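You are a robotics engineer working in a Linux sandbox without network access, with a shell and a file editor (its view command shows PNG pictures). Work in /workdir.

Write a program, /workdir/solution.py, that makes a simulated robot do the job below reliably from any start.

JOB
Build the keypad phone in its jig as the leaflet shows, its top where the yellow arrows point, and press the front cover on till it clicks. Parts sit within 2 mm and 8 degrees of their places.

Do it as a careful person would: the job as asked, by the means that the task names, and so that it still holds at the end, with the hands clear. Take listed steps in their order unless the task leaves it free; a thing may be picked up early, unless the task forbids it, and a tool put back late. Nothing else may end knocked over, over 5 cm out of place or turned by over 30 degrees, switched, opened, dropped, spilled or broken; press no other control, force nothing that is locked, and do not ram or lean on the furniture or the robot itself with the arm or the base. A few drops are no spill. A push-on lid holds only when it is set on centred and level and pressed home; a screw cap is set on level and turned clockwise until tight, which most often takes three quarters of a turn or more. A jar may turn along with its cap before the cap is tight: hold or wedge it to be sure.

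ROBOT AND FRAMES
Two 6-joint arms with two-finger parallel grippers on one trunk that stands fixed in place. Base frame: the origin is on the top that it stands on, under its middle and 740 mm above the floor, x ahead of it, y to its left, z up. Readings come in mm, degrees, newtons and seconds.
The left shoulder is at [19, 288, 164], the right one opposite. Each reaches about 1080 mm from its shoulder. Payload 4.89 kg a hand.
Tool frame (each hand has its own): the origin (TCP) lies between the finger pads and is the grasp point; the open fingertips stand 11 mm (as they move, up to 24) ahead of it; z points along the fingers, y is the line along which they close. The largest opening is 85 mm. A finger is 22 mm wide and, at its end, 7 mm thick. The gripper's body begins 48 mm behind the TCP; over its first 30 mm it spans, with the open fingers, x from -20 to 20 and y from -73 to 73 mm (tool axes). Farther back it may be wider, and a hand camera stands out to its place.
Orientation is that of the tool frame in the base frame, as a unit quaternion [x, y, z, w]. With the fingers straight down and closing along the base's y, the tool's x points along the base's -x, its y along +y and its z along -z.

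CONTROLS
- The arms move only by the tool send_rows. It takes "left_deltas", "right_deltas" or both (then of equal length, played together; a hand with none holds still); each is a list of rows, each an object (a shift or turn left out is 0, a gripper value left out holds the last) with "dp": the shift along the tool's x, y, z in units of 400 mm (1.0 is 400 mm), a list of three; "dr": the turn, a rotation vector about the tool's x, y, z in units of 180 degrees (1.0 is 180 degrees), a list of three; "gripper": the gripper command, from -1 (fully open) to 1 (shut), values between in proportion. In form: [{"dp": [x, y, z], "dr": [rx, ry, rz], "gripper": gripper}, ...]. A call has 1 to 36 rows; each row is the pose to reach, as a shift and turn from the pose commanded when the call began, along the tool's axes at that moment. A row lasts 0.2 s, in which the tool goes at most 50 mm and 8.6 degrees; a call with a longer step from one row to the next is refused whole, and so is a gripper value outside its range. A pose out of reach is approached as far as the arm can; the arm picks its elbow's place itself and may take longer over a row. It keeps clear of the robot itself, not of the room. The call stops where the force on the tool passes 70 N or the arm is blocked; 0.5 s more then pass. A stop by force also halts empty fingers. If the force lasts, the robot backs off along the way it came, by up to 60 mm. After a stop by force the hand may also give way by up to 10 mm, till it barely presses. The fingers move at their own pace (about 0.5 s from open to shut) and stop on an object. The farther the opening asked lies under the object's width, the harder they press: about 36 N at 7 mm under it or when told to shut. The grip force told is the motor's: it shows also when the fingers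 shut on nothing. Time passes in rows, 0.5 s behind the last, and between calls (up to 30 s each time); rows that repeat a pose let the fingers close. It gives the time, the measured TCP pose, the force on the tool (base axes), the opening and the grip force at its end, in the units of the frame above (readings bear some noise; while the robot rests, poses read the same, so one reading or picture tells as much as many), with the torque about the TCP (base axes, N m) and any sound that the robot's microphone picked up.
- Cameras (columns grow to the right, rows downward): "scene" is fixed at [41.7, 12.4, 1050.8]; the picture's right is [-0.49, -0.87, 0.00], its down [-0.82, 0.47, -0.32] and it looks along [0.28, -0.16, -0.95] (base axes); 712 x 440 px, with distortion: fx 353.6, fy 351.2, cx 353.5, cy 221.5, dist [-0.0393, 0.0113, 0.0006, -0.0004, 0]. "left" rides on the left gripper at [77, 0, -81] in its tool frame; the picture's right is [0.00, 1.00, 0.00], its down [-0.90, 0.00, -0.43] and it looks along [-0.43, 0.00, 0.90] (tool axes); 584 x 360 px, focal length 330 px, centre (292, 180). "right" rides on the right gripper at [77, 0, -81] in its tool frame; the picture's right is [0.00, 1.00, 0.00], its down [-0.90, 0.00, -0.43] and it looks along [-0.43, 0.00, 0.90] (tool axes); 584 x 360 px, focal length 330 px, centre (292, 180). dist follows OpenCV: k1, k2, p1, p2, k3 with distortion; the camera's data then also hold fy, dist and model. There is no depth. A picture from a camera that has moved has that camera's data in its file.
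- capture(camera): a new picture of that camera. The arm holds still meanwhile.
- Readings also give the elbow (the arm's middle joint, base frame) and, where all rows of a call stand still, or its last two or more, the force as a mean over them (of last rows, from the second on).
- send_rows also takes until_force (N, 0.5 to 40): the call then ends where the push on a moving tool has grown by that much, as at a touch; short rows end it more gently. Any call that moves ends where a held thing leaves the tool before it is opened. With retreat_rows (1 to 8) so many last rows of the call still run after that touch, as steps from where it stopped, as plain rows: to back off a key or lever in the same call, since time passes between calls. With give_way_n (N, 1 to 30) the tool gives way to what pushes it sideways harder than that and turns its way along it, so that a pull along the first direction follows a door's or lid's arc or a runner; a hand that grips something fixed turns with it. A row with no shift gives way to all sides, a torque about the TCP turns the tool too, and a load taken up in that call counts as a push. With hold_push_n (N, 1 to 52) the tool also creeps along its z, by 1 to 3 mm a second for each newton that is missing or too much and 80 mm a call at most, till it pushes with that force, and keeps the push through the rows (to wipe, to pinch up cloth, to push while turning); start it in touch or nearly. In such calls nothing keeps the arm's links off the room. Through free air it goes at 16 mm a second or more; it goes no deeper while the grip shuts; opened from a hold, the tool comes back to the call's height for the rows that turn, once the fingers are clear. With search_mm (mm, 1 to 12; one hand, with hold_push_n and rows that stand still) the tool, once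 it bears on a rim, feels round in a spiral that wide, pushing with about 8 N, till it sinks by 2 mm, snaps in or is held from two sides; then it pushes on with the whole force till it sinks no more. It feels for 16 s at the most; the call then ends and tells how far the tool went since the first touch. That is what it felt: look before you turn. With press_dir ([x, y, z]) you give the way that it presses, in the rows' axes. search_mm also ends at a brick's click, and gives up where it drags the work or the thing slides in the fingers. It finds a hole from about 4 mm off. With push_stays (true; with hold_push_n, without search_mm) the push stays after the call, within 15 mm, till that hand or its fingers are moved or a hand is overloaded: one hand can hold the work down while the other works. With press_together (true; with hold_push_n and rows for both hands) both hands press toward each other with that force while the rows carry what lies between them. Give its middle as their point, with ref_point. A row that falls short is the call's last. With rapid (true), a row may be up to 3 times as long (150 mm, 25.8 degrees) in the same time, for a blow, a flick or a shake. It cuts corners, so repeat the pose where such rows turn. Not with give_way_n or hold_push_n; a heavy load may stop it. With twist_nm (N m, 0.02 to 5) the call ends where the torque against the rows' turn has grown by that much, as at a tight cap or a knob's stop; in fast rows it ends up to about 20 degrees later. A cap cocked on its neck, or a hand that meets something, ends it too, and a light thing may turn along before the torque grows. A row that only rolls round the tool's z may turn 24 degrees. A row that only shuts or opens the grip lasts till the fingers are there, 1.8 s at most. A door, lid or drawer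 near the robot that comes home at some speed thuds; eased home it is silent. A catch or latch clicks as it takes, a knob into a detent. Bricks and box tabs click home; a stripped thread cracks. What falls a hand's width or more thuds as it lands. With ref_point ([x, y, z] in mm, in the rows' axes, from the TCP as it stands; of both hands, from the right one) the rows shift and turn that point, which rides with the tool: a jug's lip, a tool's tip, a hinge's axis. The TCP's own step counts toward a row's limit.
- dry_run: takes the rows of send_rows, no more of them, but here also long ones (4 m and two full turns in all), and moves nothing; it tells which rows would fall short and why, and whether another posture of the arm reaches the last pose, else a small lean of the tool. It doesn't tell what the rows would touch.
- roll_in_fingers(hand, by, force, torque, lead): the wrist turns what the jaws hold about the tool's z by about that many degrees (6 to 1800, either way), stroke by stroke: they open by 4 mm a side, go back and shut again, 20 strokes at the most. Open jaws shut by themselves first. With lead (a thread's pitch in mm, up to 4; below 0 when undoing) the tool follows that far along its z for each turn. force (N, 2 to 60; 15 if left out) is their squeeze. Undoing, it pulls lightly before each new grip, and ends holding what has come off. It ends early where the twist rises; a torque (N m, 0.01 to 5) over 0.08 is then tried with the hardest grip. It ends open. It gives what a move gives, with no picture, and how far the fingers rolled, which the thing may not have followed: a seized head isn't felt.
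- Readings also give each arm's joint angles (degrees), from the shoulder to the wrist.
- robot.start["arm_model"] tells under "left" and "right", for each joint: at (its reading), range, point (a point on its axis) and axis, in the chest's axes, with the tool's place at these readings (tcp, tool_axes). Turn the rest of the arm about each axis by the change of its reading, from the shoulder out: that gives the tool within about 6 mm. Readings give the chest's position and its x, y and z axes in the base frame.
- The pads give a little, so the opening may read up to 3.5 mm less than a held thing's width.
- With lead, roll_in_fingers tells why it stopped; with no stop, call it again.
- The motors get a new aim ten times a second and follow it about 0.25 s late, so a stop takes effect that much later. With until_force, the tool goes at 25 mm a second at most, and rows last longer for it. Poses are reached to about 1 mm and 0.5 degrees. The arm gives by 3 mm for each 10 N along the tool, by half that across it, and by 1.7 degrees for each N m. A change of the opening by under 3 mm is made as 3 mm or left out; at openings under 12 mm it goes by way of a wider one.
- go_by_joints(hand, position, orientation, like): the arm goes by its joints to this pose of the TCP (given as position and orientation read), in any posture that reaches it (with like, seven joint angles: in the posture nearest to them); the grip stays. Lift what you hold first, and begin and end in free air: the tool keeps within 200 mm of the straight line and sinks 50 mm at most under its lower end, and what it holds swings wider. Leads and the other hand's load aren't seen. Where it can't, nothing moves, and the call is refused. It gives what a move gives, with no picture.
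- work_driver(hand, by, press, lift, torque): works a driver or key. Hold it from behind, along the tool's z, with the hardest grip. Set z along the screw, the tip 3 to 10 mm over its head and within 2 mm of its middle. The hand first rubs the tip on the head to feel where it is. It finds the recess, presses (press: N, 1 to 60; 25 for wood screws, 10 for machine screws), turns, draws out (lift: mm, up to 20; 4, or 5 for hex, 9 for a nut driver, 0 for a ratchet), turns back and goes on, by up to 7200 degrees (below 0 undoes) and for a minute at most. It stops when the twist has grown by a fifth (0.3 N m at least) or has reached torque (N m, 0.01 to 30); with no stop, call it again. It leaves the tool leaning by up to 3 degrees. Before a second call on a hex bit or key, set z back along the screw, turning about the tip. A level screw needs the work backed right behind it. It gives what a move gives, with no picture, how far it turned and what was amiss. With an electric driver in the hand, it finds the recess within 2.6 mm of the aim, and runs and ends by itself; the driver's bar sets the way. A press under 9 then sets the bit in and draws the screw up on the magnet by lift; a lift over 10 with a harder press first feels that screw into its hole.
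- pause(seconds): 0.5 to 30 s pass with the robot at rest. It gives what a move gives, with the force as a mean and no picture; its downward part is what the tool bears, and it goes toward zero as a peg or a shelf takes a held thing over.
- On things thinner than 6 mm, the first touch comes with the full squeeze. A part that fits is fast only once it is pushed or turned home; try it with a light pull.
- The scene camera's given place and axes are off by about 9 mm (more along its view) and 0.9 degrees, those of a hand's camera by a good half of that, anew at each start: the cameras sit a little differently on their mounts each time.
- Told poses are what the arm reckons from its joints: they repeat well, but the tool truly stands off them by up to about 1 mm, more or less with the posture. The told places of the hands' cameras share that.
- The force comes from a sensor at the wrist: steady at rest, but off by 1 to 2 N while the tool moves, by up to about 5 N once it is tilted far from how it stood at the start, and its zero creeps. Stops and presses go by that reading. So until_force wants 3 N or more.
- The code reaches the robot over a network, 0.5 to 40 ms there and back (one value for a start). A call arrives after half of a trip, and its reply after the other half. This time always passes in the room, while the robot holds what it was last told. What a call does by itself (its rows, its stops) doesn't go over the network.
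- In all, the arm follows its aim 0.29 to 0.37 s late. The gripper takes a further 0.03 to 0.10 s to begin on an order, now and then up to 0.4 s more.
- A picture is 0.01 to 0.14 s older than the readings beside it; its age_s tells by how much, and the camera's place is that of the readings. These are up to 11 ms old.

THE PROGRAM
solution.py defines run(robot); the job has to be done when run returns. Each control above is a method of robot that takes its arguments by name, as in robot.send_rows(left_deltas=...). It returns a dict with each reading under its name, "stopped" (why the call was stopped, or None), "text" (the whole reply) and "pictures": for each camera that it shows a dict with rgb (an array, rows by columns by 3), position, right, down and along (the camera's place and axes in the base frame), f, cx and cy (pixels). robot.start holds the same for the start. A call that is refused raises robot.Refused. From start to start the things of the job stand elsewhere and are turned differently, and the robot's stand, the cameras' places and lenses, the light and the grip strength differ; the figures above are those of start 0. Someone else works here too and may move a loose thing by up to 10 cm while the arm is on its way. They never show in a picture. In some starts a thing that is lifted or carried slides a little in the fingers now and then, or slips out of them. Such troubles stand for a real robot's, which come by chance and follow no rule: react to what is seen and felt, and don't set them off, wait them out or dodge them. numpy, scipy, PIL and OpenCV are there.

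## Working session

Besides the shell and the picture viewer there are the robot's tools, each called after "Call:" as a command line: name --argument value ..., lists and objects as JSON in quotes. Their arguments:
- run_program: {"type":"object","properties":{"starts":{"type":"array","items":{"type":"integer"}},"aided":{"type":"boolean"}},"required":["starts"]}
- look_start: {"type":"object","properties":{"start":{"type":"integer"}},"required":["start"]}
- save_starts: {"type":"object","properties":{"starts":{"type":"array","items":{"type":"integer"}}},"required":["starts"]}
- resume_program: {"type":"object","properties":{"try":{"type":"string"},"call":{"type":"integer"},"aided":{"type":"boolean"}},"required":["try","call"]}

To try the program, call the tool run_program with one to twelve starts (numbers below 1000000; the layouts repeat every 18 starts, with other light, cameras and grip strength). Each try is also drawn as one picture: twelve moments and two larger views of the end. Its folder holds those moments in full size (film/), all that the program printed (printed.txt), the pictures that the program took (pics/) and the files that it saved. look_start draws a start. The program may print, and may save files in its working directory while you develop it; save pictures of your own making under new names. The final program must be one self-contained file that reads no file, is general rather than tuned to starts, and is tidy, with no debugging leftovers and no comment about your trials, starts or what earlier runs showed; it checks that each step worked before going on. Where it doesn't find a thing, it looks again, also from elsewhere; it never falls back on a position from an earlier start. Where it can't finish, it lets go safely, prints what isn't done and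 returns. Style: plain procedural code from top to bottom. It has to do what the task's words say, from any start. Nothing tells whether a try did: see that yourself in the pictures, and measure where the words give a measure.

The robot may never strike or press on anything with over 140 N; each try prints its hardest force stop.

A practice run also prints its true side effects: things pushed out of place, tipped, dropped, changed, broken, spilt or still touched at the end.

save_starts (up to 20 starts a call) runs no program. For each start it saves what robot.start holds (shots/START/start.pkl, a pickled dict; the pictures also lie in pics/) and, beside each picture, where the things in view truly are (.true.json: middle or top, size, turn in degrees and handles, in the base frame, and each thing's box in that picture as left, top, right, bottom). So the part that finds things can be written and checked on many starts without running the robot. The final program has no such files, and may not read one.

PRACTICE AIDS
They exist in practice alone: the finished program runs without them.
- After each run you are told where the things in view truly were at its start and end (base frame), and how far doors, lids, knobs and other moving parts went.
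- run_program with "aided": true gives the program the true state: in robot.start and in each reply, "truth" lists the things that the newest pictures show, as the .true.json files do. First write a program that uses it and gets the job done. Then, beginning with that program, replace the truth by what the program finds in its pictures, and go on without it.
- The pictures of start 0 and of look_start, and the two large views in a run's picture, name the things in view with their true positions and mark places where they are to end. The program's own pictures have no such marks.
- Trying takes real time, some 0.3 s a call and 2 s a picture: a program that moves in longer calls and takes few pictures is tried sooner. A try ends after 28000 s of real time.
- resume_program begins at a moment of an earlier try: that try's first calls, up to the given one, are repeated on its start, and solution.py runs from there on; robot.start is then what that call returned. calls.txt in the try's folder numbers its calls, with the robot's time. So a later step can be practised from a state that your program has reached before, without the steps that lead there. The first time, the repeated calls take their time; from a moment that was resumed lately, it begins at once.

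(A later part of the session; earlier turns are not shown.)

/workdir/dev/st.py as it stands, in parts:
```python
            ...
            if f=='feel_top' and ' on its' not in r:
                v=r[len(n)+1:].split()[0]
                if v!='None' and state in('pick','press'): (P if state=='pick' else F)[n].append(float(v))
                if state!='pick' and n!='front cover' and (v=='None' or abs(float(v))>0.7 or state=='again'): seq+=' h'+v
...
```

```bash
cd /workdir; cat src/g_handle.py src/h_job.py
```

```text
# ---------------------------------------------------------------- handling parts

STEEP = 70  # At this lean the gripper's body still clears the parts on their pedestals.


def width_of(name, grip):
    return MODELS[name]["size"][1 - round(grip[0] / 90) % 2]


def is_direct(name, grip):
    """Whether the part can be seated with this grip."""
    return grip[1] == 0 and (grip[0] - PARTS[name]["grip_yaw"]) % 180 == 0


def fingers_at(place, grip, opening):
    """The hand's pose with its fingertips at this place; of a leaning hand, the pads' lower corners."""
    yaw, lean = grip
    return nudge(frame(*place, yaw), [0, 0, 0, 0, lean, 0]) @ frame(-11 * np.sign(lean), 0, tip_length(opening))


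def depth_of(name, grip):
    """How far below the part's top the fingertips go."""
    part = PARTS[name]
    return part["depth"] if is_direct(name, grip) else max(min(part["height"] - 0.5, 4.5), part["depth"])


def gripping(name, grip, along=0.0):
    """The hand's pose in the part's frame for a grip, which is a yaw and a lean, so far along the pads."""
    at = PARTS[name]["grip_at"] if is_direct(name, grip) else (0, 0)
    place = transform(frame(*at, PARTS[name]["height"] - depth_of(name, grip), grip[0]), [along, 0, 0])
    return fingers_at(place, grip, width_of(name, grip) - 1)


def relief():
    """The heights of the jig and of what is fitted in it, in cells of half a millimetre about its middle."""
    layers = [(np.eye(4), rect(0, 0, 180, 113, 8, None)), (np.eye(4), rect(0, 0, 136, 62, BLOCK_TOP + 1, None))]
    for name in ORDER:
        if name in placed:
            layers.append((placed[name], (MODELS[name]["outline"], PARTS[name]["height"])))
            layers += [(placed[name], patch) for patch in SHELL_INSIDE if name == "rear shell"]
    heights = np.zeros((400, 400), np.float32)
    for pose, (outline, z, *_) in layers:
        corners = transform(pose, np.c_[outline, np.full(len(outline), z)])
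        cv2.fillPoly(heights, [np.round(2 * corners[:, :2] + 200).astype(np.int32)], corners[0, 2])
    return heights


def hindrance(hand, name, pose, grip, heights):
    """For places along the pads: how far above their goal the jig and what is in it would stop the fingers."""
    width, alongs = width_of(name, grip), (0, 2.5, -2.5) if grip[1] else (0, 7, -7)
    skin = [(x, 0) for x in range(-11, 12, 2)] + list(product((-11, 11), (1, 2, 4, 7)))
    skin = [(x, side * (width / 2 + y), z - tip_length(width - 1)) for x, z in skin for y in (1, 4, 7, 9.5) for side in (-1, 1)]
    stops = {}
    for along in alongs:
        points = transform(np.linalg.inv(jig_poses[hand]) @ pose @ gripping(name, grip, along), skin)
        tops = sample(heights, 2 * points[None, :, :2] + 200, cv2.INTER_NEAREST)[0]
        stops[along] = max((tops - points[:, 2]).max(), 0.5)
    return stops


def reach_for(robot, hand, name, pose):
    """Brings the hand over the part for the best grip that the arm can reach, and returns that grip. A good grip is
    upright, square to the part, unhindered and unlike those that have missed. Leaning pads fit into narrower gaps."""
    heights, missed = relief(), [] if is_large(name) else working["missed"]

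    def cost(grip):
        yaw, lean = grip
        skew = 0 if is_round(name) else abs(wrap(yaw, 90))
        repeats = sum(np.exp(-(wrap(yaw - old[0], 180) / 40) ** 2 - ((lean - old[1]) / 30) ** 2) for old in missed)
        stop = 0 if is_large(name) else min(hindrance(hand, name, pose, grip, heights).values())
        return (20 * near_leaflet(pose @ gripping(name, grip), width_of(name, grip) + 9) + stop + 2 * repeats
                + (lean / 60) ** 2 + 0.02 * skew + 0.03 * (not is_direct(name, (yaw, 0))))

    turns = range(0, 360, 30 if is_round(name) else 90)
    grips = [(PARTS[name]["grip_yaw"] + turn, lean) for lean in (0, 15, -15, 30, -30, 45, 60) for turn in turns]
    if not is_round(name) and not is_large(name):
        grips += [(yaw + skew, lean) for yaw, lean in grips if abs(lean) in (30, 45) for skew in (20, -20)]
    grips = sorted((grip for grip in grips if width_of(name, grip) < 70), key=cost)
    for margin, grip in product((8, 3, 0), grips):
        if go_over(robot, hand, pose @ gripping(name, grip), feeling(name, grip)[1], margin):
            return grip
    raise Trouble(f"the {name} is out of reach")


def untilted(hand, goal):
    """The goal, but with the slight tilt that the hand has now: correcting that would shift the fingers."""
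    pose = frame(yaw=wrap(yaw_of(goal) - yaw_of(hand_pose(hand)))) @ hand_pose(hand)
    pose[:3, 3] = goal[:3, 3]
    return pose


def off_side(hand, goal, amount, height):
    """A pose over the goal and a little to one side, round the arm's base."""
    out = goal[:2, 3] - arm_base(hand)
    aside = np.array([-out[1], out[0]]) / np.linalg.norm(out) * amount
    return shifted(goal, *aside, height) @ frame(yaw=-0.5 * amount)


def over(hand, goal):
    return hand_pose(hand)[2, 3] - goal[2, 3]


def lower(robot, hand, goal, clear):
    """Lines the hand up at the height clear over the goal, always from off_side so that the joints' play
    stays taken up, then comes straight down till it is there or touches something."""
    miss = np.zeros(2)
    for allowed in np.arange(0.28, 0.5, 0.02):
        aim = shifted(goal, *0.5 * miss)  # Each miss is partly chance, so only half of it is made up for.
        way = off_side(hand, aim, 1.5, clear + 4), shifted(aim, z=clear)
        if not move(robot, hand, *[untilted(hand, pose) for pose in way], hold=2, until_force=5):
            return
        miss = (hand_pose(hand) - goal)[:2, 3]
        if np.linalg.norm(miss) < allowed:
            break
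    for _ in range(3):
        down = shifted(hand_pose(hand), z=-max(over(hand, goal), 0.6))
        if not move(robot, hand, down, pace=3, hold=2, until_force=5) or over(hand, goal) < 0.35:
            return


def set_jaws(robot, hand, opening):
    send(robot, hand, [hand_pose(hand)] * 3, opening)
    return readings[hand + "_opening"]


def rise(robot, hand, z, **options):
    return move(robot, hand, at_height(hand_pose(hand), max(z, hand_pose(hand)[2, 3])), **options)


def let_go(robot, hand):
    """Opens the jaws just enough, so as to touch nothing beside the part, and lifts the hand."""
    set_jaws(robot, hand, readings[hand + "_opening"] + 3.3)
    rise(robot, hand, hand_pose(hand)[2, 3] + 12, pace=5)


def grasp(robot, hand, width, leeway=2.0):
    """Shuts the jaws in two steps, so as not to kick a light part away. Lets go unless they meet this width."""
    set_jaws(robot, hand, width + 1.5)
    caught = abs(set_jaws(robot, hand, width - 5) - width) < leeway and holds(hand) and not readings["stopped"]
    if not caught:
        let_go(robot, hand)
    return caught


def feeling(name, grip):
    """The hand's pose in the part's frame, and its opening, with both fingertips on the part's top."""
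    opening = width_of(name, grip) - 12 if width_of(name, grip) > 20 else 0
    at = PARTS[name]["feel_at"] if is_direct(name, grip) else (0, 0)
    return fingers_at((*at, PARTS[name]["height"]), grip, opening), opening


def feel_top(robot, hand, name, pose, grip):
    """Sets the fingertips on the part. Returns how much higher it lies than the pose says, or None if none is met."""
    tips, opening = feeling(name, grip)
    goal = pose @ tips
    if np.abs(step_between(hand_pose(hand), goal) * [1, 1, 0, 1, 1, 1]).max() > 12:
        go_over(robot, hand, shifted(goal, z=12), opening, 0)
    if (move(robot, hand, shifted(goal, z=10), opening=opening, hold=3, until_force=8)
            and move(robot, hand, untilted(hand, shifted(goal, z=4)), pace=3, hold=1, until_force=5)):
        if move(robot, hand, at_height(hand_pose(hand), goal[2, 3] - 4.5), pace=0.8, until_force=4):
            return None
    return over(hand, goal)


def straddle(robot, hand, name, pose, grip):
    """Sets the open fingers down on both sides of the part, and returns how far along it, or None. Where they land
    on a neighbour, they try again nearer together and farther along. After a miss they go as deep as they can and
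    make do with less, and on a large part they begin elsewhere."""
    width, misses = width_of(name, grip), len(working["missed"])
    stops = hindrance(hand, name, pose, grip, relief())
    alongs, leeway = sorted(stops, key=stops.get), depth_of(name, grip) - (1.0 if misses else 2.0)
    if is_large(name):
        alongs, leeway = np.roll((0, 35, -35, 20, -20, 45, -45), -misses).tolist(), 2.3
    for along in alongs:
        goal = pose @ gripping(name, grip, along)
        if (along == alongs[0] == 0 and not is_over_phone(hand, pose)) or go_over(robot, hand, goal, width + 4.5, 0):
            lower(robot, hand, goal, max(5, depth_of(name, grip) + 1))
            if misses and over(hand, goal) < depth_of(name, grip) + 1.5:
                set_jaws(robot, hand, width + 1.5)
                move(robot, hand, at_height(hand_pose(hand), goal[2, 3] - 3), pace=1.5, until_force=4)
            if over(hand, goal) < max(leeway, 1.7):
                return along
    return None


def pick(robot, hand, name, pose, grip):
    """Takes hold of the part. Returns its pose in the hand's frame, or None if it wasn't caught."""
    model, width = MODELS[name], width_of(name, grip)
    higher = feel_top(robot, hand, name, pose, grip)
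    if higher is None:
        return None
    pose = shifted(pose, z=higher if higher < 2.5 else 0)
    rise(robot, hand, hand_pose(hand)[2, 3] + 6)
    move(robot, hand, off_side(hand, pose @ gripping(name, grip), 2.4, 14), opening=width + 9, hold=3, until_force=10)
    if name in ORDER:
        view = take_view(robot, hand)
        seen = refine([view], model, pose, FLAT, (6, 4, 2.5, 1.5))
        if quality(view, model, seen) > 0.15:
            pose = turned_like(name, seen, yaw_of(pose))
        elif not working["missed"]:
            return None
    along = straddle(robot, hand, name, pose, grip)
    awkward = not is_large(name) and (name not in ORDER or working["missed"] or is_over_phone(hand, pose))
    if along is None or not grasp(robot, hand, width, 4.0 if awkward else 2.0):
        return None
    # The pads square and centre the part; only its place along them is as it was seen.
    aim = gripping(name, grip, along)
    return np.linalg.inv(nudge(aim, step_between(pose @ aim, hand_pose(hand)) * [1, 0, 1, 0, 1, 0]))


def drag(robot, hand, name, pose, turn):
    """Draws the part a little way, with the shut fingertips on its top or in a recess: uphill, but for this turn."""
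    recess = next((other["seat"] for other in PARTS.values() if other["rests_on"] == name), np.eye(4))
    goal = fingers_at(transform(pose, [*recess[:2, 3], PARTS[name]["height"]]), (yaw_of(hand_pose(hand)), 0), 0)
    way = transform(frame(yaw=np.degrees(np.arctan2(-pose[1, 2], -pose[0, 2])) + turn), [3, 0, 0])
    if go_over(robot, hand, goal, 0, 0) and move(robot, hand, shifted(goal, z=8), until_force=5):
        move(robot, hand, shifted(goal, z=-5), pace=1, until_force=4)
        for _ in range(11 if is_large(name) else 4):
            move(robot, hand, shifted(hand_pose(hand), *way), pace=1, hold_push_n=3)
            if np.linalg.norm(readings[hand + "_force"][:2]) > 7:
                break


def take(robot, hand, name, pose):
    """Returns a grip and the part's pose in the hand, which is None after a miss. After every fourth miss
    the part is drawn away from whatever hinders the fingers."""
    grip = reach_for(robot, hand, name, pose)
    held = pick(robot, hand, name, pose, grip)
    working["missed"] = working["missed"] + [grip] if held is None else []
    rounds, rest = divmod(len(working["missed"]), 4)
    if rounds and not rest:
        drag(robot, hand, name, pose, 136 * (rounds - 1))
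    return grip, held


def has_slid(name, held, before, after):
    """Whether the held part has moved so far in the fingers, between two views, that it would miss its seat."""
    model = MODELS[name]
    face = model["face"][in_sight(before, model, before["pose"] @ held, model["face"])]
    shading, looks = np.c_[face[:, :2], np.ones(len(face))], []
    for view, slides in ((before, np.zeros(1)), (after, np.arange(-5, 5.1, 0.25))):
        places = transform(view["pose"], transform(held, face) + np.outer(slides, [1, 0, 0])[:, None])
        look = log_colour(sample(cv2.GaussianBlur(view["rgb"], (0, 0), 0.6), project(view, places)))
        look -= 0.6 * look.mean(2, keepdims=True)
        look = (look - shading @ (np.linalg.pinv(shading) @ look)).reshape(len(slides), -1)
        looks.append(look / np.linalg.norm(look, axis=1, keepdims=True))
    match = looks[1] @ looks[0][0]
    working["slide"] = slides[match.argmax()], match.max()
    return abs(slides[match.argmax()]) > 2.5 or match.max() < 0.5


def carry(robot, hand, name, held, target):
    """Brings the held part over the target, high enough to clear the phone. Returns False if it was lost.
    A large part travels end first, so that it can't fall into a gap where the fingers couldn't get at it."""
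    z = seat_of(hand, name)[2, 3] + (17 if is_large(name) else 14)
    way = [off_side(hand, at_height(target, z) @ np.linalg.inv(held), 2.4, 0)]
    if not rise(robot, hand, way[0][2, 3], pace=12):
        return False
    ends = (hand_pose(hand) @ held)[:2, 3], target[:2, 3]
    if is_large(name) and np.linalg.norm(ends[1] - ends[0]) > 25:
        end_first = [frame(*end, z, yaw_of(held) - SIDE[hand] * 90) @ np.linalg.inv(held) for end in ends]
        if reachable(robot, hand, *end_first, *way):
            way = end_first + way
    return move(robot, hand, *way, pace=25, hold=2)


def set_down(robot, hand):
    """Lowers what the hand holds till it rests on something, and lets go."""
    move(robot, hand, at_height(hand_pose(hand), 15), pace=2, until_force=5)
    let_go(robot, hand)


def put_aside(robot, hand, name, held, place):
    """Sets the part down at a free place, if the hand still has it. Returns where it should lie now."""
    if holds(hand):
        yaw = yaw_of(place) + yaw_of(held) if is_large(name) else yaw_of(hand_pose(hand) @ held)
        carry(robot, hand, name, held, frame(*place[:3, 3], yaw))
    if holds(hand):
        set_down(robot, hand)
    below = hand_pose(hand) @ held
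    return frame(*below[:2, 3], seat_of(hand, name)[2, 3] if is_over_phone(hand, below) else PEDESTAL, yaw_of(below))


def corner_grip(length, width, height):
    """The hand's pose in a box's frame to hold it near the pads' front corner, leaning back by so much that the
    box is past its balance once the hand leans forward steeply; a thin box then falls right over."""
    lean = 33 if length > 4.5 * height else max(1, np.degrees(np.arctan2(length, height)) + 12 - STEEP)
    behind = min((0.6 * height - 0.4) / np.tan(np.radians(lean)), 21 - length / 2)
    return fingers_at((-behind, 0, 0.5), (0, -lean), width - 1)


def tip_over(robot, hand, pose, size, place, quarters):
    """Turns a box by quarter turns: each time the hand lifts it, leans over and lets it drop onto its front
    face, at the place. Between the turns the open fingers stay round it, so that it can't roll away."""
    length, width, height = size
    for yaw in (70, 80, 60, 90, 50, 100, 40, 110):
        target = frame(*place, -SIDE[hand] * yaw)
        steep = target @ fingers_at((-2, 0, 1), (0, STEEP), width - 1)
        if not near_leaflet(steep, width) and reachable(robot, hand, shifted(steep, z=15), steep):
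            break
    else:
        raise Trouble("there is no room to turn a part over")
    if not go_over(robot, hand, pose @ corner_grip(*size), width + 9):
        return
    lower(robot, hand, pose @ corner_grip(*size), height + 3)
    for quarter in range(quarters):
        if quarter:
            way = [target @ fingers_at((0, 0, 2), (0, lean), width - 1) for lean in (50, 35, 20)]
            move(robot, hand, *way, target @ corner_grip(height, width, length), hold=2)
        if not (grasp(robot, hand, width) and rise(robot, hand, hand_pose(hand)[2, 3] + 18, pace=6)
                and move(robot, hand, shifted(steep, z=12), hold=2)):
            break
        move(robot, hand, steep, pace=2, hold=2, until_force=5)
        set_jaws(robot, hand, width + 3)
        set_jaws(robot, hand, width + 9)
    if holds(hand):
        set_down(robot, hand)
    rise(robot, hand, 68, pace=12)


def press_home(robot, hand, name, pose, allowed):
    """Presses lightly on the part and, if it lies high beside its seat, strokes it there. Returns whether it has sunk in."""
    seat, grip, proud = seat_of(hand, name), (PARTS[name]["grip_yaw"], 0), PARTS[name]["proud"]
    if abs(wrap(yaw_of(hand_pose(hand)) - yaw_of(seat) - grip[0])) > 135:
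        grip = grip[0] + 180, 0
    pose = frame(*pose[:2, 3], seat[2, 3], yaw_of(pose))
    higher = feel_top(robot, hand, name, pose, grip)
    way = (seat - pose)[:2, 3]
    if higher is not None and allowed < higher - proud < 6 and way.any():
        beyond = shifted(seat @ feeling(name, grip)[0], *1.5 * way / np.linalg.norm(way))
        move(robot, hand, hand_pose(hand), hold=3, hold_push_n=3)
        move(robot, hand, untilted(hand, at_height(beyond, hand_pose(hand)[2, 3])), pace=0.5, hold=3, hold_push_n=3)
        rise(robot, hand, hand_pose(hand)[2, 3] + 6)
        higher = feel_top(robot, hand, name, seat, grip)
    rise(robot, hand, hand_pose(hand)[2, 3] + 6)
    return higher is not None and -1.3 < higher < proud + allowed


# ---------------------------------------------------------------- the job

spares = {}  # Where each part first lay, and each hand's first part: these places are free afterward.


def look_at_support(robot, hand, name):
    """Measures anew where the part lies that this one goes onto; it has some play in its own seat."""
    support = PARTS[name]["rests_on"]
    if support == "jig" or name == "front cover":
        return
    view = look_from(robot, hand, at_height(seat_of(hand, name), 80) @ frame(yaw=PARTS[name]["grip_yaw"]))
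    if view:
        middle, play = frame(z=placed[support][2, 3]), 0.7 if support == "rear shell" else 1.4
        pose = refine([view], MODELS[support], jig_poses[hand] @ middle, [1, 1, 0, 0, 0, 1], (3, 2, 1.5))
        placed[support] = nudge(middle, step_between(jig_poses[hand] @ middle, pose).clip(-play, play))


def note_placed(hand, name, pose):
    part, size = PARTS[name], MODELS[name]["size"]
    pose = frame(*pose[:2, 3], seat_of(hand, name)[2, 3], yaw_of(pose))
    placed[name] = np.linalg.inv(jig_poses[hand]) @ pose
    if part["rests_on"] in MODELS:
        MODELS[part["rests_on"]]["solids"].append(transform(part["seat"], [[*-size / 2 - 1, -1], [*size / 2 + 1, part["height"]]]))


def lies_near(hand, name, pose, distance, angle):
    error = step_between(seat_of(hand, name), turned_like(name, pose, yaw_of(seat_of(hand, name))))
    return np.linalg.norm(error[:2]) < distance and abs(error[5]) < angle


def put_in_seat(robot, hand, name, pose):
    """Picks the part up and brings it to its seat. It goes to a free place instead if the grip doesn't suit the seat,
    if it slides, or if the parts under it want a look. Returns where it should be now, and whether that is its seat."""
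    grip, held = take(robot, hand, name, pose)
    if held is None:
        return pose, False
    first_view, seat = take_view(robot, hand), seat_of(hand, name)
    ready = not (is_over_phone(hand, pose) and uncovered_parts()) if is_large(name) else tilt_of(pose) < 6
    x, y, deeper = (held @ gripping(name, grip))[:3, 3]
    if ready and is_direct(name, grip) and holds(hand, width_of(name, grip) + 0.5) and np.hypot(x, y) < 3 and deeper < 0.9:
        if carry(robot, hand, name, held, seat) and not has_slid(name, held, first_view, take_view(robot, hand)):
            lower(robot, hand, shifted(seat @ np.linalg.inv(held), z=-0.2), 5)
            if holds(hand, width_of(name, grip)):
                let_go(robot, hand)
                return seat, True
    spare = spares[name] if is_large(name) else spares.get(hand, spares["rear shell"])
    return put_aside(robot, hand, name, held, spare), False


def turn_over(robot, posture, pose):
    """Takes one step toward setting a toppled part upright: to the shell's free pedestal, or there by quarter
    turns. Returns where it should lie now."""
    hand, bench = working["hand"], spares["rear shell"]
    bench_hand = "right" if bench[1, 3] > jig_poses[hand][1, 3] else "left"
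    if np.linalg.norm((pose - bench)[:2, 3]) > 12 or tilt_of(pose) > 20:
        _, held = take(robot, hand, posture, pose)
        if held is None:
            return pose
        pose = put_aside(robot, hand, posture, held, bench)
    elif hand == bench_hand:
        pose = turned_like(posture, frame(*pose[:3, 3], yaw_of(pose)), -SIDE[hand] * 70)
        higher, size = feel_top(robot, hand, posture, pose, (0, 0)), extents(posture)
        if higher is not None:
            pose = shifted(pose, z=higher)
            quarters = 2 if posture.endswith("back") and size[0] < 4.5 * size[2] else 1
            tip_over(robot, hand, pose, size, (*bench[:2, 3], pose[2, 3]), quarters)
            pose = at_height(bench, pose[2, 3])
    use_hand(robot, bench_hand)
    return pose


def is_still_seated(robot, hand, name):
    pose = examine(robot, hand, name, seat_of(hand, name))
    return pose is not None and lies_near(hand, name, pose, 2.2, 10) and (pose - seat_of(hand, name))[2, 3] < 1.5


def mend(robot):
    """Sets back any fitted parts that the work beside or on top of them has pushed out of their seats."""
    hand = working["hand"]
    for _ in range(6):
        name = next((name for name in uncovered_parts() if not is_still_seated(robot, hand, name)), None)
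        if name is None:
            return
        del placed[name]
        fit_part(robot, name, seat_of(hand, name))
        use_hand(robot, hand)


def look_again(robot, name, shape, guess):
    """The part's shape and pose, sought first where it should be; toppled, too, if that is how it last lay."""
    hand = working["hand"]
    pose = examine(robot, hand, name, guess)
    if pose is not None:
        return name, pose
    if shape != name:
        score, shape, pose = examine_toppled(robot, hand, name, transform(guess, [0, 0, PARTS[shape]["height"] / 2]))
        if score > 0.55:
            return shape, pose
    return find(robot, name, guess)


def fit_part(robot, name, last_pose=None):
    """Finds the part and sets it into its seat; whatever goes wrong on the way, it goes on from a new look.
    Returns whether it has stirred among the fitted parts."""
    look_at_support(robot, working["hand"], name)
    hand = working["hand"]
    shape, pose = find(robot, name, last_pose)
    if last_pose is None:
        spares[name] = pose
        spares.setdefault(working["hand"], pose)
        if PARTS[shape]["alike"] == 360:
            working["kit_yaw"] = yaw_of(pose)
    strokes, stirred, working["missed"] = 0, False, []
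    allowed = 0.5  # How much higher than reckoned it may feel; this grows as trying again changes nothing.
    for attempt in range(40):
        if hand != working["hand"] or not attempt:
            overviews[working["hand"]] = overview(robot, working["hand"])
        if hand != working["hand"] or strokes:
            hand = working["hand"]
            look_at_support(robot, hand, name)
        if is_over_phone(hand, pose):
            stirred = True
        elif stirred and is_large(name):
            stirred = False
            mend(robot)
        if shape != name:
            guess, sunk = turn_over(robot, shape, pose), False
        elif lies_near(hand, name, pose, 5, 20) and strokes < 2:
            guess, sunk = seat_of(hand, name), press_home(robot, hand, name, pose, allowed)
            strokes, allowed = strokes + 1, allowed + 0.05
        else:
            guess, in_seat = put_in_seat(robot, hand, name, pose)
            sunk = in_seat and press_home(robot, hand, name, guess, allowed)
            strokes = 0
        shape, pose = look_again(robot, name, shape, guess)
        if sunk and shape == name and hand == working["hand"] and lies_near(hand, name, pose, 1.9, 9):
            note_placed(hand, name, pose)
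            return stirred
    raise Trouble(f"the {name} could not be seated")


def has_clicked():
    heard = " ".join(sounds)
    return max(heard.rfind("snap"), heard.rfind("click")) > heard.rfind("pop")


def press_cover(robot):
    """Presses on the cover's two long sides, beside the keys, ever harder till it clicks and stays down."""
    hand, name = working["hand"], "front cover"
    sounds.clear()
    for force in (14, 20, 27, 35, 45, None):
        higher = feel_top(robot, hand, name, seat_of(hand, name), (0, 0))
        home = has_clicked() and higher is not None and higher < 0.8
        if force and higher is not None and not home:
            move(robot, hand, hand_pose(hand), hold=12, hold_push_n=force)
        rise(robot, hand, hand_pose(hand)[2, 3] + 8, pace=1)
        if home and has_clicked():
            return
    raise Trouble("the front cover did not click home")


def run(robot):
    readings.update(robot.start)
    try:
        for hand in SIDE:
            use_hand(robot, hand)
            calibrate(robot, hand)
            surveys[hand] = survey(robot, hand, -SIDE[hand])
        for name in ORDER:
            if fit_part(robot, name) and not is_large(name):
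                mend(robot)
        press_cover(robot)
        print("The phone is built and its cover has clicked home.")
    except (Trouble, robot.Refused) as trouble:
        print(f"Not finished: {trouble}. Still to be fitted: {[name for name in ORDER if name not in placed]}")
    hand = working["hand"]
    if hand:
        if holds(hand):
            set_down(robot, hand)
        rise(robot, hand, 150)
```

```bash
cd /workdir; python3 - <<'E'
s=open('dev/st.py').read()
s=s.replace("""                v=r[len(n)+1:].split()[0]
""","""                nm=re.match(r'([a-z ]+?) (None|-?\\d\\S*)',r); v=nm[2]
                if nm[1]!=n: continue
""")
open('dev/st.py','w').write(s)
E
python3 dev/st.py 'runs/046*'; cat dev/dbg.py; cat dev/drop3.py
```

```text
046_start55 OK | battery: G dropt9 G SLID(-3.25,0.73) aside G | loudspeaker: G aside G dropt42 u1 around G aside G | camera: G dropt50 G15) aside G | torch: G dropt164 u1 around survey u1 CHG u3 T0.86b T0.35s T0.36b G15) aside u1 T0.79b TIP G | headphone socket: G dropt13 G15) aside G | charging socket: G dropt18 G aside G | motor: G dropt0 | display: G dropt0 G | earpiece: G dropt10 G aside G | call key strip: G dropt51 u1 around G30) aside G | keypad: G dropt174 u1 around survey CHG u3 T0.64b T0.21s T0.24f G aside u1 T0.59b TIP G | front cover: G c1.45 c1.55 c1.45 c0.35
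046_start63 FAIL Not finished: the headphone socket was not found. Still to be fitte | rear shell: G DROP G | battery: G-15) aside G dropt21 u3 around survey G aside G | loudspeaker: STOP G60) STOP STOP STOP STOP NOPICK STOP G60) aside G dropt118 u1 around survey CHG u3 T0.33s Tnone T0.84b G aside u1 T0.92b TIP u1 T0.91b TIP u1 T0.91b TIP u1 T0.17s u1 around survey CHG u3 T0.83b Tnone Tnone G aside u1 T0.92b TIP u1 T0.90b TIP u1 T0.91b TIP G | camera: G dropt163 u1 around survey CHG u3 T0.78b T0.49f T0.30f G15) aside u1 T0.92b TIP G | torch: G dropt41 u1 around G60) aside u2 around survey u1 CHG u3 T0.80s T0.23s T0.37f G aside u1 T0.68s TIP u1 T0.80b TIP G h2.07 h1.87 h1.87 h1.87 h1.47 G DROP NOPICK | headphone socket: u3 survey u2 survey u1 around around u1 around u1 survey u3 survey u1 around around u1 around u1 survey u2 survey u1 around around u1 around
046_start70 FAIL Not finished: the earpiece was not found. Still to be fitted: ['ear | battery: G dropt17 G aside G | loudspeaker: G dropt8 h1.47 h-0.03 | camera: G dropt164 u1 around survey CHG u3 T0.78b T0.31s T0.31f G15) aside u1 T0.92b TIP G | torch: G dropt0 u1 around G aside G | headphone socket: G DROP dropt0 u1 around survey G | charging socket: G dropt22 G30) DROP NOPICK u4 around survey CHG u3 T0.81s T0.36b T0.17b G aside u1 T0.56s TIP G | motor: G dropt22 G15) aside G MEND(headphone) around | display: G dropt13 u1 around G aside G | earpiece: G dropt154 u2 around survey u3 CHG u3 T0.62b T0.37b T0.64f G15) DROP u1 T0.52f u2 around survey CHG u3 T0.19s T0.21b T0.20f survey u6 around u3 around around u2 around survey CHG u3 T0.22b T0.21s T0.20s survey u6 around u3 around around u3 around survey CHG u3 T0.21f T0.25s T0.21s survey u6 around u3 around around


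# ======== practice footer
import pickle
np.set_printoptions(precision=2,suppress=True,linewidth=200)
_LOG=open('log.txt','w'); _print=print
def print(*a,**k):
    _print(*a,file=_LOG,flush=True)
    if str(a[0]).startswith(('Not fin','The phone','TROUBLE','SUMMARY')): _print(*a)
_N=[0]; _TAG=['']; _CALLS=[0]; _TRUTH={}; _SEEN={}
TN={'rear shell':'rear shell','battery':'flat battery','loudspeaker':'round loudspeaker','camera':'square camera','torch':'torch lamp','headphone socket':'headphone socket','charging socket':'charging socket','motor':'vibration motor','main board':'main board','display':'display','earpiece':'earpiece','call key strip':'call key strip','keypad':'number keypad','front cover':'front cover'}
def _ps(T):
    if isinstance(T,np.ndarray) and T.shape==(4,4): return '<%.2f %.2f %.2f | %.1f t%.1f>'%(*T[:3,3],yaw_of(T),tilt_of(T))
    if isinstance(T,(tuple,list)): return '('+', '.join(_ps(t) for t in T)+')'
    if isinstance(T,float): return '%.2f'%T
    return str(T)
def _tr(name):
    t=_TRUTH.get(TN.get(name.split(' on its')[0]))
    return '' if not t else f" TRUE {t['centre']} {wrap(t['yaw']+90):.0f} t{t['tilt']} z{t['foot_top_z']}"
class _Proxy:
    def __init__(s,r): s.r=r; s.start=r.start; s.Refused=r.Refused
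    def __getattr__(s,k):
        def f(**kw):
            _CALLS[0]+=1
            r=getattr(s.r,k)(**kw)
            if k=='capture':
                hand=kw['camera']; _TRUTH.clear(); _TRUTH.update({t['name']:t for t in r.get('truth') or []}); _SEEN.update(_TRUTH)
                pickle.dump({'pic':r['pictures'][hand],'hand':hand,'r':{k:v for k,v in readings.items() if k not in('pictures','arm_model','text','truth')},'truth':r.get('truth'),'mount':mounts.get(hand)},open(f'v{_N[0]:03d}_{_TAG[0]}.pkl','wb')); _N[0]+=1
            elif k!='dry_run':
                _TRUTH.update({t['name']:t for t in r.get('truth') or []}); _SEEN.update(_TRUTH)
                extra={a:b for a,b in r.items() if a not in('text','pictures','truth','time','head pan, tilt') and b and not a.startswith(('stopped in','stops so','hardest press')) and not a.startswith(('left_','right_','chest')) and 'allow a turn' not in a}
                if 'changed by as much' in str(extra.get('stopped')): extra.pop('stopped')
                if extra: print(f'      ! call {_CALLS[0]}',{a:str(b)[:75] for a,b in extra.items()},_ps([np.array(r[h+'_position']) for h in SIDE if h+'_deltas' in kw]),[r[h+'_force'] for h in SIDE if h+'_deltas' in kw])
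            return r
        return f
def _wrap(fn,show):
    f=globals()[fn]
    def g(*a,**k):
        old=_TAG[0]; name=next((x for x in a if isinstance(x,str) and x in PARTS),None)
        if fn not in('lower','carry','best_fit'): _TAG[0]=fn+('-'+name.replace(' ','_') if name else '')
        n0=_N[0]; r=f(*a,**k); _TAG[0]=old
        print(f'[{_CALLS[0]} v{n0}] {fn}',show(a,r),_tr(name) if name and _N[0]>n0 else '')
        return r
    globals()[fn]=g
_wrap('calibrate',lambda a,r:(a[1],_ps(jig_poses[a[1]]),mounts[a[1]][:3,3]-TOLD_MOUNT[:3,3]))
_wrap('survey',lambda a,r:(a[1],len(r)))
_wrap('examine',lambda a,r:f'{a[2]} guess {_ps(a[3])} -> {_ps(r)}')
_wrap('examine_toppled',lambda a,r:f'{a[3]} -> {_ps(r)}')
_wrap('overview',lambda a,r:sum(v is not None for v in r))
_wrap('changed_places',lambda a,r:f'{np.round(r).tolist()}')
_wrap('reach_for',lambda a,r:_ps(r))
_wrap('look_around',lambda a,r:_ps(r))
_wrap('drag',lambda a,r:f'turn {a[4]:.0f} F {readings[a[1]+"_force"]} {_ps(hand_pose(a[1]))}'+_tr(a[2]))
_wrap('straddle',lambda a,r:f'{r} over {over(a[1],a[3]@gripping(a[2],a[4],r or 0)):.1f}')
_wrap('grasp',lambda a,r:f'{r} {readings[a[1]+"_opening"]}' )
_wrap('tip_over',lambda a,r:_ps(r))
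_wrap('turn_over',lambda a,r:_ps(r))
_wrap('set_down',lambda a,r:_ps(hand_pose(a[1])))
_wrap('best_fit',lambda a,r:_ps(r))
_wrap('pick',lambda a,r:f"{_ps(r)} opening {readings[a[1]+'_opening']} f {readings[a[1]+'_grasp_force']}")
_wrap('lower',lambda a,r:f"err {hand_pose(a[1])[:3,3]-a[2][:3,3]} yaw {wrap(yaw_of(hand_pose(a[1]))-yaw_of(a[2])):.2f} F {readings[a[1]+'_force']}")
_wrap('has_slid',lambda a,r:f"{r} {_ps(working['slide'])} opening {readings[a[2]['hand']+'_opening']} at {_ps(a[3]['pose']@a[1])}"+_tr(a[0]))
_wrap('feel_top',lambda a,r:f"{a[2]} {_ps(r)} F {readings[a[1]+'_force']}"+_tr(a[2]))
_wrap('press_home',lambda a,r:f"{a[2]} {r}")
_wrap('look_at_support',lambda a,r:_ps(placed[PARTS[a[2]]['rests_on']]))
_wrap('note_placed',lambda a,r:f"{a[1]} err {step_between(seat_of(a[0],a[1]),turned_like(a[1],a[2],0))}")
_refine=refine
def refine(views,model,pose,*a,**k):
    r=_refine(views,model,pose,*a,**k)
    if _TAG[0].startswith(('pick')):
        d=(np.linalg.inv(views[0]['pose'])@r-np.linalg.inv(views[0]['pose'])@pose)[:3,3]
        print('      refine: hand-frame shift',d[:2],'yaw %.1f'%step_between(pose,r)[5],'q %.2f'%quality(views[0],model,r))
    return r
_wrap('fit_part',lambda a,r:f'=========== {a[1]} done')
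_wrap('press_cover',lambda a,r:'')
_fit=fit_part
def fit_part(robot,name,last_pose=None):
    if last_pose is not None:
        print('      MEND',name); return _fit(robot,name,last_pose)
    if not _SAVED: pickle.dump(surveys,open('surveys.pkl','wb')); _SAVED.append(1)
    pickle.dump((mounts,jig_poses,placed,{**working,'spares':spares},_CALLS[0],name,{k:m['solids'] for k,m in MODELS.items() if k in ORDER}),open('state_'+name.replace(' ','_')+'.pkl','wb'))
    print(f'[{_CALLS[0]}] ----------- {name}')
    return _fit(robot,name)
_wrap('is_still_seated',lambda a,r:f'{a[2]} {r}')
_SAVED=[]
_run=run
def run(robot): _run(_Proxy(robot))

# drop every small part once near the end of its carry
_carry=carry; _DROPPED=set()
SKIP=('rear shell','main board','front cover')
def carry(robot,hand,name,held,target):
    if name in _DROPPED or name not in ORDER or name in SKIP or np.abs(target-seat_of(hand,name)).max()>1e-6: return _carry(robot,hand,name,held,target)
    _DROPPED.add(name)
    rng=np.random.default_rng(int(abs(hand_pose(hand)[0,3])*1000))
    above = at_height(target, seat_of(hand, name)[2, 3] + 14) @ np.linalg.inv(held)
    rise(robot,hand,above[2,3],pace=12); a=hand_pose(hand); way=line(hand,a,above,2); p=way[-1-int(rng.uniform(2,20))]
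    lean=rng.uniform(0,50) if extents(name).max()<30 or 'strip' in name else rng.uniform(0,12)
    p=nudge(p,[0,0,0,0,lean,0])
    if near_leaflet(p,40) or not reachable(robot,hand,p): p=nudge(p,[0,0,0,0,-lean,0]); lean=0
    p=shifted(p,*((way[-1]@held)[:3,3]*[0,0,1]-(p@held)[:3,3]*[0,0,1]+[0,0,1.5]))
    move(robot,hand,p,hold=1); w=readings[hand+'_opening']; set_jaws(robot,hand,w+10); take_view(robot,hand)
    print('      DROPPED lean %.0f'%lean,_tr(name)); move(robot,hand,shifted(nudge(p,[0,0,0,0,-lean,0]),z=5))
    return False
```

```bash
cd /workdir; awk '/----------- earpiece/{f=1} f' runs/046_start70/log.txt | cut -c1-200 | head -120
```

```text
[1667] ----------- earpiece
[1670 v374] look_at_support <0.15 -0.08 29.30 | 0.2 t0.0> 
[1676 v377] best_fit (0.89, <263.47 -387.61 13.78 | -7.9 t0.0>) 
[1676 v375] examine earpiece guess <263.75 -388.43 13.00 | -6.5 t0.0> -> <263.47 -387.61 13.78 | -7.9 t0.0>  TRUE [263.0, -387.0, 15.0] -8 t0 z[13.0, 17.0]
[1688 v377] overview 4 
[1690 v381] reach_for (0, 0) 
[1693 v381] feel_top earpiece 0.18 F [0.9, 0.4, 1.0] TRUE [264.0, -387.0, 15.0] -8 t0 z[13.0, 17.0] 
      refine: hand-frame shift [ 0.07 -0.05] yaw -0.8 q 0.89
[1701 v382] lower err [-0.38  0.35  0.04] yaw -0.25 F [0.6, 0.9, 0.7] 
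[1701 v382] straddle 0 over 0.0 
[1703 v382] grasp True 14.1 
[1703 v381] pick <-3.97 0.00 -24.55 | 0.0 t0.2> opening 14.1 f 18.3  TRUE [264.0, -387.0, 15.0] -8 t0 z[13.0, 17.0]
      DROPPED lean 5  TRUE [373.0, -116.0, 34.0] -4 t154 z[31.0, 37.0]
[1716 v386] best_fit (0.27, <393.26 -101.18 12.34 | 0.0 t0.0>) 
[1716 v384] examine earpiece guess <371.38 -115.38 31.10 | -0.2 t0.0> -> None  TRUE [373.0, -116.0, 34.0] -4 t154 z[31.0, 37.0]
[1731 v391] best_fit (0.26, <368.78 -104.03 28.84 | 5.6 t42.7>) 
[1731 v389] examine earpiece guess <398.17 -104.71 3.00 | -0.3 t0.0> -> None  TRUE [373.0, -116.0, 34.0] -4 t154 z[31.0, 37.0]
[1731 v386] look_around None  TRUE [373.0, -116.0, 34.0] -4 t154 z[31.0, 37.0]
[1748 v391] survey ('left', 5) 
[1754 v398] best_fit (0.24, <275.56 -350.29 -4.32 | -69.7 t0.0>) 
[1754 v396] examine earpiece guess <253.34 -353.93 3.00 | -82.9 t0.0> -> None 
[1760 v400] best_fit (0.28, <275.35 -327.60 33.58 | -17.0 t19.9>) 
[1760 v398] examine earpiece guess <286.24 -338.58 13.00 | -8.2 t0.0> -> None 
[1766 v402] best_fit (0.33, <285.64 -311.78 13.19 | -91.2 t0.0>) 
[1766 v400] examine earpiece guess <285.89 -312.41 13.00 | -86.3 t0.0> -> None 
[1778 v402] overview 4 
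[1778 v402] changed_places [[375.0, -123.0, 25.0], [390.0, -132.0, 4.0], [272.0, -68.0, 22.0]] 
[1784 v408] best_fit (0.37, <363.66 -112.75 32.96 | -15.9 t48.5>) 
[1784 v406] examine earpiece guess <375.35 -123.49 22.95 | -8.3 t0.0> -> None  TRUE [373.0, -116.0, 34.0] -4 t154 z[31.0, 37.0]
[1791 v408] examine earpiece guess <390.35 -132.49 1.95 | -8.3 t0.0> -> None  TRUE [373.0, -116.0, 34.0] -4 t154 z[31.0, 37.0]
[1799 v410] examine earpiece guess <271.85 -67.99 19.95 | -8.3 t0.0> -> None 
[1812 v412] examine_toppled [ 375.35 -123.49   24.6 ] -> (0.62, earpiece on its back, <371.57 -117.99 27.56 | 0.1 t1.2>)  TRUE [373.0, -116.0, 34.0] -4 t154 z[31.0, 37.0]
[1827 v416] examine_toppled [ 390.35 -132.49    3.6 ] -> (0.37, earpiece on its back, <387.64 -124.06 2.53 | -145.5 t0.1>)  TRUE [373.0, -116.0, 34.0] -4 t154 z[31.0, 37.0]
[1840 v420] examine_toppled [271.85 -67.99  21.6 ] -> (0.64, earpiece on its front, <273.02 -71.33 20.86 | -86.0 t8.5>) 
[1842 v424] reach_for (360, 15) 
[1845 v424] feel_top earpiece on its front -1.76 F [0.0, 1.6, 0.5] 
[1851 v424] lower err [0.32 0.39 2.03] yaw 0.16 F [0.1, 1.2, 0.1] 
[1851 v424] straddle -2.5 over 2.0 
[1853 v424] grasp True 13.5 
[1853 v424] pick <14.73 0.00 -27.76 | 0.0 t15.0> opening 13.5 f 19.1 
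      ! call 1854 {'stopped': 'stopped in row 3 (left hand): the held thing left the tool; the commanded p'} ([276.7 -64.7  74.6]) [[-1.1, 1.1, 0.2]]
[1858 v424] turn_over <272.57 -71.41 31.10 | -85.8 t0.0> 
[1865 v424] examine earpiece guess <272.57 -71.41 31.10 | -85.8 t0.0> -> None 
[1878 v426] examine_toppled [272.57 -71.41  34.6 ] -> (0.52, earpiece on its front, <274.52 -70.48 22.35 | 104.2 t34.7>) 
[1894 v435] best_fit (0.22, <334.08 -116.88 30.15 | 89.4 t0.0>) 
[1894 v433] examine earpiece guess <326.29 -99.52 13.00 | 0.3 t0.0> -> None  TRUE [373.0, -116.0, 34.0] -4 t154 z[31.0, 37.0]
[1904 v438] best_fit (0.13, <321.92 -112.44 -51.97 | 10.3 t12.0>) 
[1904 v435] examine earpiece guess <344.84 -91.12 3.00 | 5.6 t0.0> -> None  TRUE [373.0, -116.0, 34.0] -4 t154 z[31.0, 37.0]
[1904 v430] look_around None  TRUE [373.0, -116.0, 34.0] -4 t154 z[31.0, 37.0]
[1922 v438] survey ('right', 6) 
[1934 v444] overview 4 
[1934 v444] changed_places [[218.0, 133.0, 27.0], [212.0, 150.0, 15.0], [216.0, 168.0, 3.0]] 
[1941 v448] examine earpiece guess <217.58 133.50 24.95 | -8.3 t0.0> -> None 
[1949 v450] examine earpiece guess <211.58 150.00 12.95 | -8.3 t0.0> -> None 
[1957 v452] examine earpiece guess <216.08 168.00 0.95 | -8.3 t0.0> -> None 
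[1970 v454] examine_toppled [217.58 133.5   26.6 ] -> (0.19, earpiece on its side, <221.47 139.80 13.67 | -42.0 t30.1>) 
[1983 v458] examine_toppled [211.58 150.    14.6 ] -> (0.21, earpiece on its back, <218.74 146.68 10.14 | 49.5 t45.6>) 
[1996 v462] examine_toppled [216.08 168.     2.6 ] -> (0.20, earpiece on its front, <226.12 156.72 -1.61 | 36.6 t30.6>) 
[2018 v466] survey ('left', 5) 
[2024 v473] best_fit (0.37, <285.65 -311.13 12.47 | -94.4 t19.1>) 
[2024 v471] examine earpiece guess <285.53 -311.95 13.00 | -91.9 t0.0> -> None 
[2030 v475] best_fit (0.45, <260.19 -342.23 10.49 | -94.0 t0.0>) 
[2030 v473] examine earpiece guess <261.28 -347.09 3.00 | -87.2 t0.0> -> None 
[2036 v477] best_fit (0.33, <275.60 -328.19 33.19 | -6.3 t49.3>) 
[2036 v475] examine earpiece guess <286.28 -338.25 13.00 | -6.8 t0.0> -> None 
[2051 v482] best_fit (0.10, <392.43 -151.55 -16.60 | -89.3 t0.0>) 
[2051 v480] examine earpiece guess <386.21 -126.40 3.00 | -89.8 t0.0> -> None  TRUE [373.0, -116.0, 34.0] -4 t154 z[31.0, 37.0]
[2057 v484] best_fit (0.19, <370.17 -118.27 13.49 | -93.2 t0.0>) 
[2057 v482] examine earpiece guess <367.78 -118.55 25.00 | -90.0 t0.0> -> None  TRUE [373.0, -116.0, 34.0] -4 t154 z[31.0, 37.0]
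[2063 v486] best_fit (0.19, <370.42 -88.52 51.38 | 11.7 t0.0>) 
[2063 v484] examine earpiece guess <389.22 -90.30 3.00 | 0.4 t0.0> -> None  TRUE [373.0, -116.0, 34.0] -4 t154 z[31.0, 37.0]
[2063 v477] look_around None  TRUE [373.0, -116.0, 34.0] -4 t154 z[31.0, 37.0]
[2082 v492] best_fit (0.17, <344.68 -99.52 -18.64 | 0.6 t13.5>) 
[2082 v489] examine earpiece guess <356.74 -88.01 3.00 | 3.8 t0.0> -> None  TRUE [373.0, -116.0, 34.0] -4 t154 z[31.0, 37.0]
[2089 v494] best_fit (0.26, <320.82 -96.30 30.48 | -0.6 t0.0>) 
[2089 v492] examine earpiece guess <325.50 -96.95 25.00 | -1.9 t0.0> -> None  TRUE [373.0, -116.0, 34.0] -4 t154 z[31.0, 37.0]
[2096 v494] examine earpiece guess <183.59 -167.19 13.00 | -90.6 t0.0> -> None 
[2096 v486] look_around None 
[2105 v496] look_around None  TRUE [373.0, -116.0, 34.0] -4 t154 z[31.0, 37.0]
[2124 v504] best_fit (0.16, <319.84 -107.16 46.16 | 0.4 t0.0>) 
[2124 v502] examine earpiece guess <324.44 -95.51 25.00 | 5.6 t0.0> -> None  TRUE [373.0, -116.0, 34.0] -4 t154 z[31.0, 37.0]
[2130 v506] best_fit (0.22, <333.70 -85.07 29.83 | 91.6 t7.7>) 
[2130 v504] examine earpiece guess <343.59 -94.00 3.00 | 3.6 t0.0> -> None  TRUE [373.0, -116.0, 34.0] -4 t154 z[31.0, 37.0]
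[2130 v499] look_around None  TRUE [373.0, -116.0, 34.0] -4 t154 z[31.0, 37.0]
[2148 v506] survey ('right', 6) 
[2160 v512] overview 4 
[2160 v512] changed_places [[213.0, 153.0, 12.0], [218.0, 136.0, 24.0], [221.0, 120.0, 36.0]]  TRUE [373.0, -116.0, 34.0] -4 t154 z[31.0, 37.0]
[2167 v516] examine earpiece guess <213.08 153.00 9.95 | -8.3 t0.0> -> None  TRUE [373.0, -116.0, 34.0] -4 t154 z[31.0, 37.0]
[2175 v518] examine earpiece guess <217.58 136.50 21.95 | -8.3 t0.0> -> None  TRUE [373.0, -116.0, 34.0] -4 t154 z[31.0, 37.0]
[2183 v520] examine earpiece guess <220.58 120.00 33.95 | -8.3 t0.0> -> None  TRUE [373.0, -116.0, 34.0] -4 t154 z[31.0, 37.0]
[2196 v522] examine_toppled [213.08 153.    11.6 ] -> (0.22, earpiece on its back, <219.17 146.11 9.64 | -125.6 t50.0>)  TRUE [373.0, -116.0, 34.0] -4 t154 z[31.0, 37.0]
[2209 v526] examine_toppled [217.58 136.5   23.6 ] -> (0.21, earpiece on its side, <223.41 139.94 10.30 | -38.9 t30.1>)  TRUE [373.0, -116.0, 34.0] -4 t154 z[31.0, 37.0]
[2222 v530] examine_toppled [220.58 120.    35.6 ] -> (0.20, earpiece on its side, <218.99 125.53 27.69 | 48.2 t15.7>)  TRUE [373.0, -116.0, 34.0] -4 t154 z[31.0, 37.0]
[2244 v534] survey ('left', 5) 
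[2250 v541] best_fit (0.19, <280.18 -334.47 32.97 | -94.6 t0.0>) 
[2250 v539] examine earpiece guess <270.03 -356.51 3.00 | -83.7 t0.0> -> None 
[2256 v543] best_fit (0.35, <285.68 -321.97 17.14 | 5.2 t0.0>) 
[2256 v541] examine earpiece guess <286.51 -338.32 13.00 | -6.7 t0.0> -> None 
[2262 v545] best_fit (0.29, <284.09 -332.26 18.23 | -9.3 t14.5>) 
[2262 v543] examine earpiece guess <285.51 -312.15 13.00 | -90.7 t0.0> -> None 
[2281 v551] best_fit (0.34, <362.35 -116.59 30.80 | -89.2 t0.0>) 
[2281 v548] examine earpiece guess <377.82 -123.01 13.00 | -90.0 t0.0> -> None  TRUE [373.0, -116.0, 34.0] -4 t154 z[31.0, 37.0]
[2287 v553] best_fit (0.15, <391.76 -106.33 11.35 | 6.3 t15.1>) 
[2287 v551] examine earpiece guess <389.11 -90.48 3.00 | -0.0 t0.0> -> None  TRUE [373.0, -116.0, 34.0] -4 t154 z[31.0, 37.0]
[2293 v555] best_fit (0.12, <312.21 -88.92 46.55 | -2.4 t0.0>) 
[2293 v553] examine earpiece guess <329.78 -84.91 13.00 | -1.3 t0.0> -> None  TRUE [373.0, -116.0, 34.0] -4 t154 z[31.0, 37.0]
[2293 v545] look_around None  TRUE [373.0, -116.0, 34.0] -4 t154 z[31.0, 37.0]
[2312 v561] best_fit (0.32, <333.85 -112.00 33.92 | 5.0 t47.4>) 
[2312 v558] examine earpiece guess <328.48 -94.86 25.00 | 0.5 t0.0> -> None  TRUE [373.0, -116.0, 34.0] -4 t154 z[31.0, 37.0]
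[2319 v561] examine earpiece guess <181.89 -176.08 3.00 | -88.8 t0.0> -> None 
[2325 v565] best_fit (0.29, <333.42 -114.85 33.81 | 91.6 t41.7>) 
[2325 v563] examine earpiece guess <341.91 -104.13 13.00 | -0.2 t0.0> -> None  TRUE [373.0, -116.0, 34.0] -4 t154 z[31.0, 37.0]
[2325 v555] look_around None  TRUE [373.0, -116.0, 34.0] -4 t154 z[31.0, 37.0]
[2334 v565] look_around None  TRUE [373.0, -116.0, 34.0] -4 t154 z[31.0, 37.0]
[2354 v573] best_fit (0.22, <367.64 -97.86 29.99 | -0.0 t33.3>) 
[2354 v571] examine earpiece guess <368.40 -117.83 25.00 | -89.5 t0.0> -> None  TRUE [373.0, -116.0, 34.0] -4 t154 z[31.0, 37.0]
[2360 v575] best_fit (0.10, <307.31 -102.14 65.60 | 98.0 t16.1>) 
[2360 v573] examine earpiece guess <324.68 -98.60 25.00 | 5.8 t0.0> -> None  TRUE [373.0, -116.0, 34.0] -4 t154 z[31.0, 37.0]
[2370 v575] examine earpiece guess <399.18 -117.62 3.00 | -16.3 t0.0> -> None  TRUE [373.0, -116.0, 34.0] -4 t154 z[31.0, 37.0]
[2370 v568] look_around None  TRUE [373.0, -116.0, 34.0] -4 t154 z[31.0, 37.0]
```

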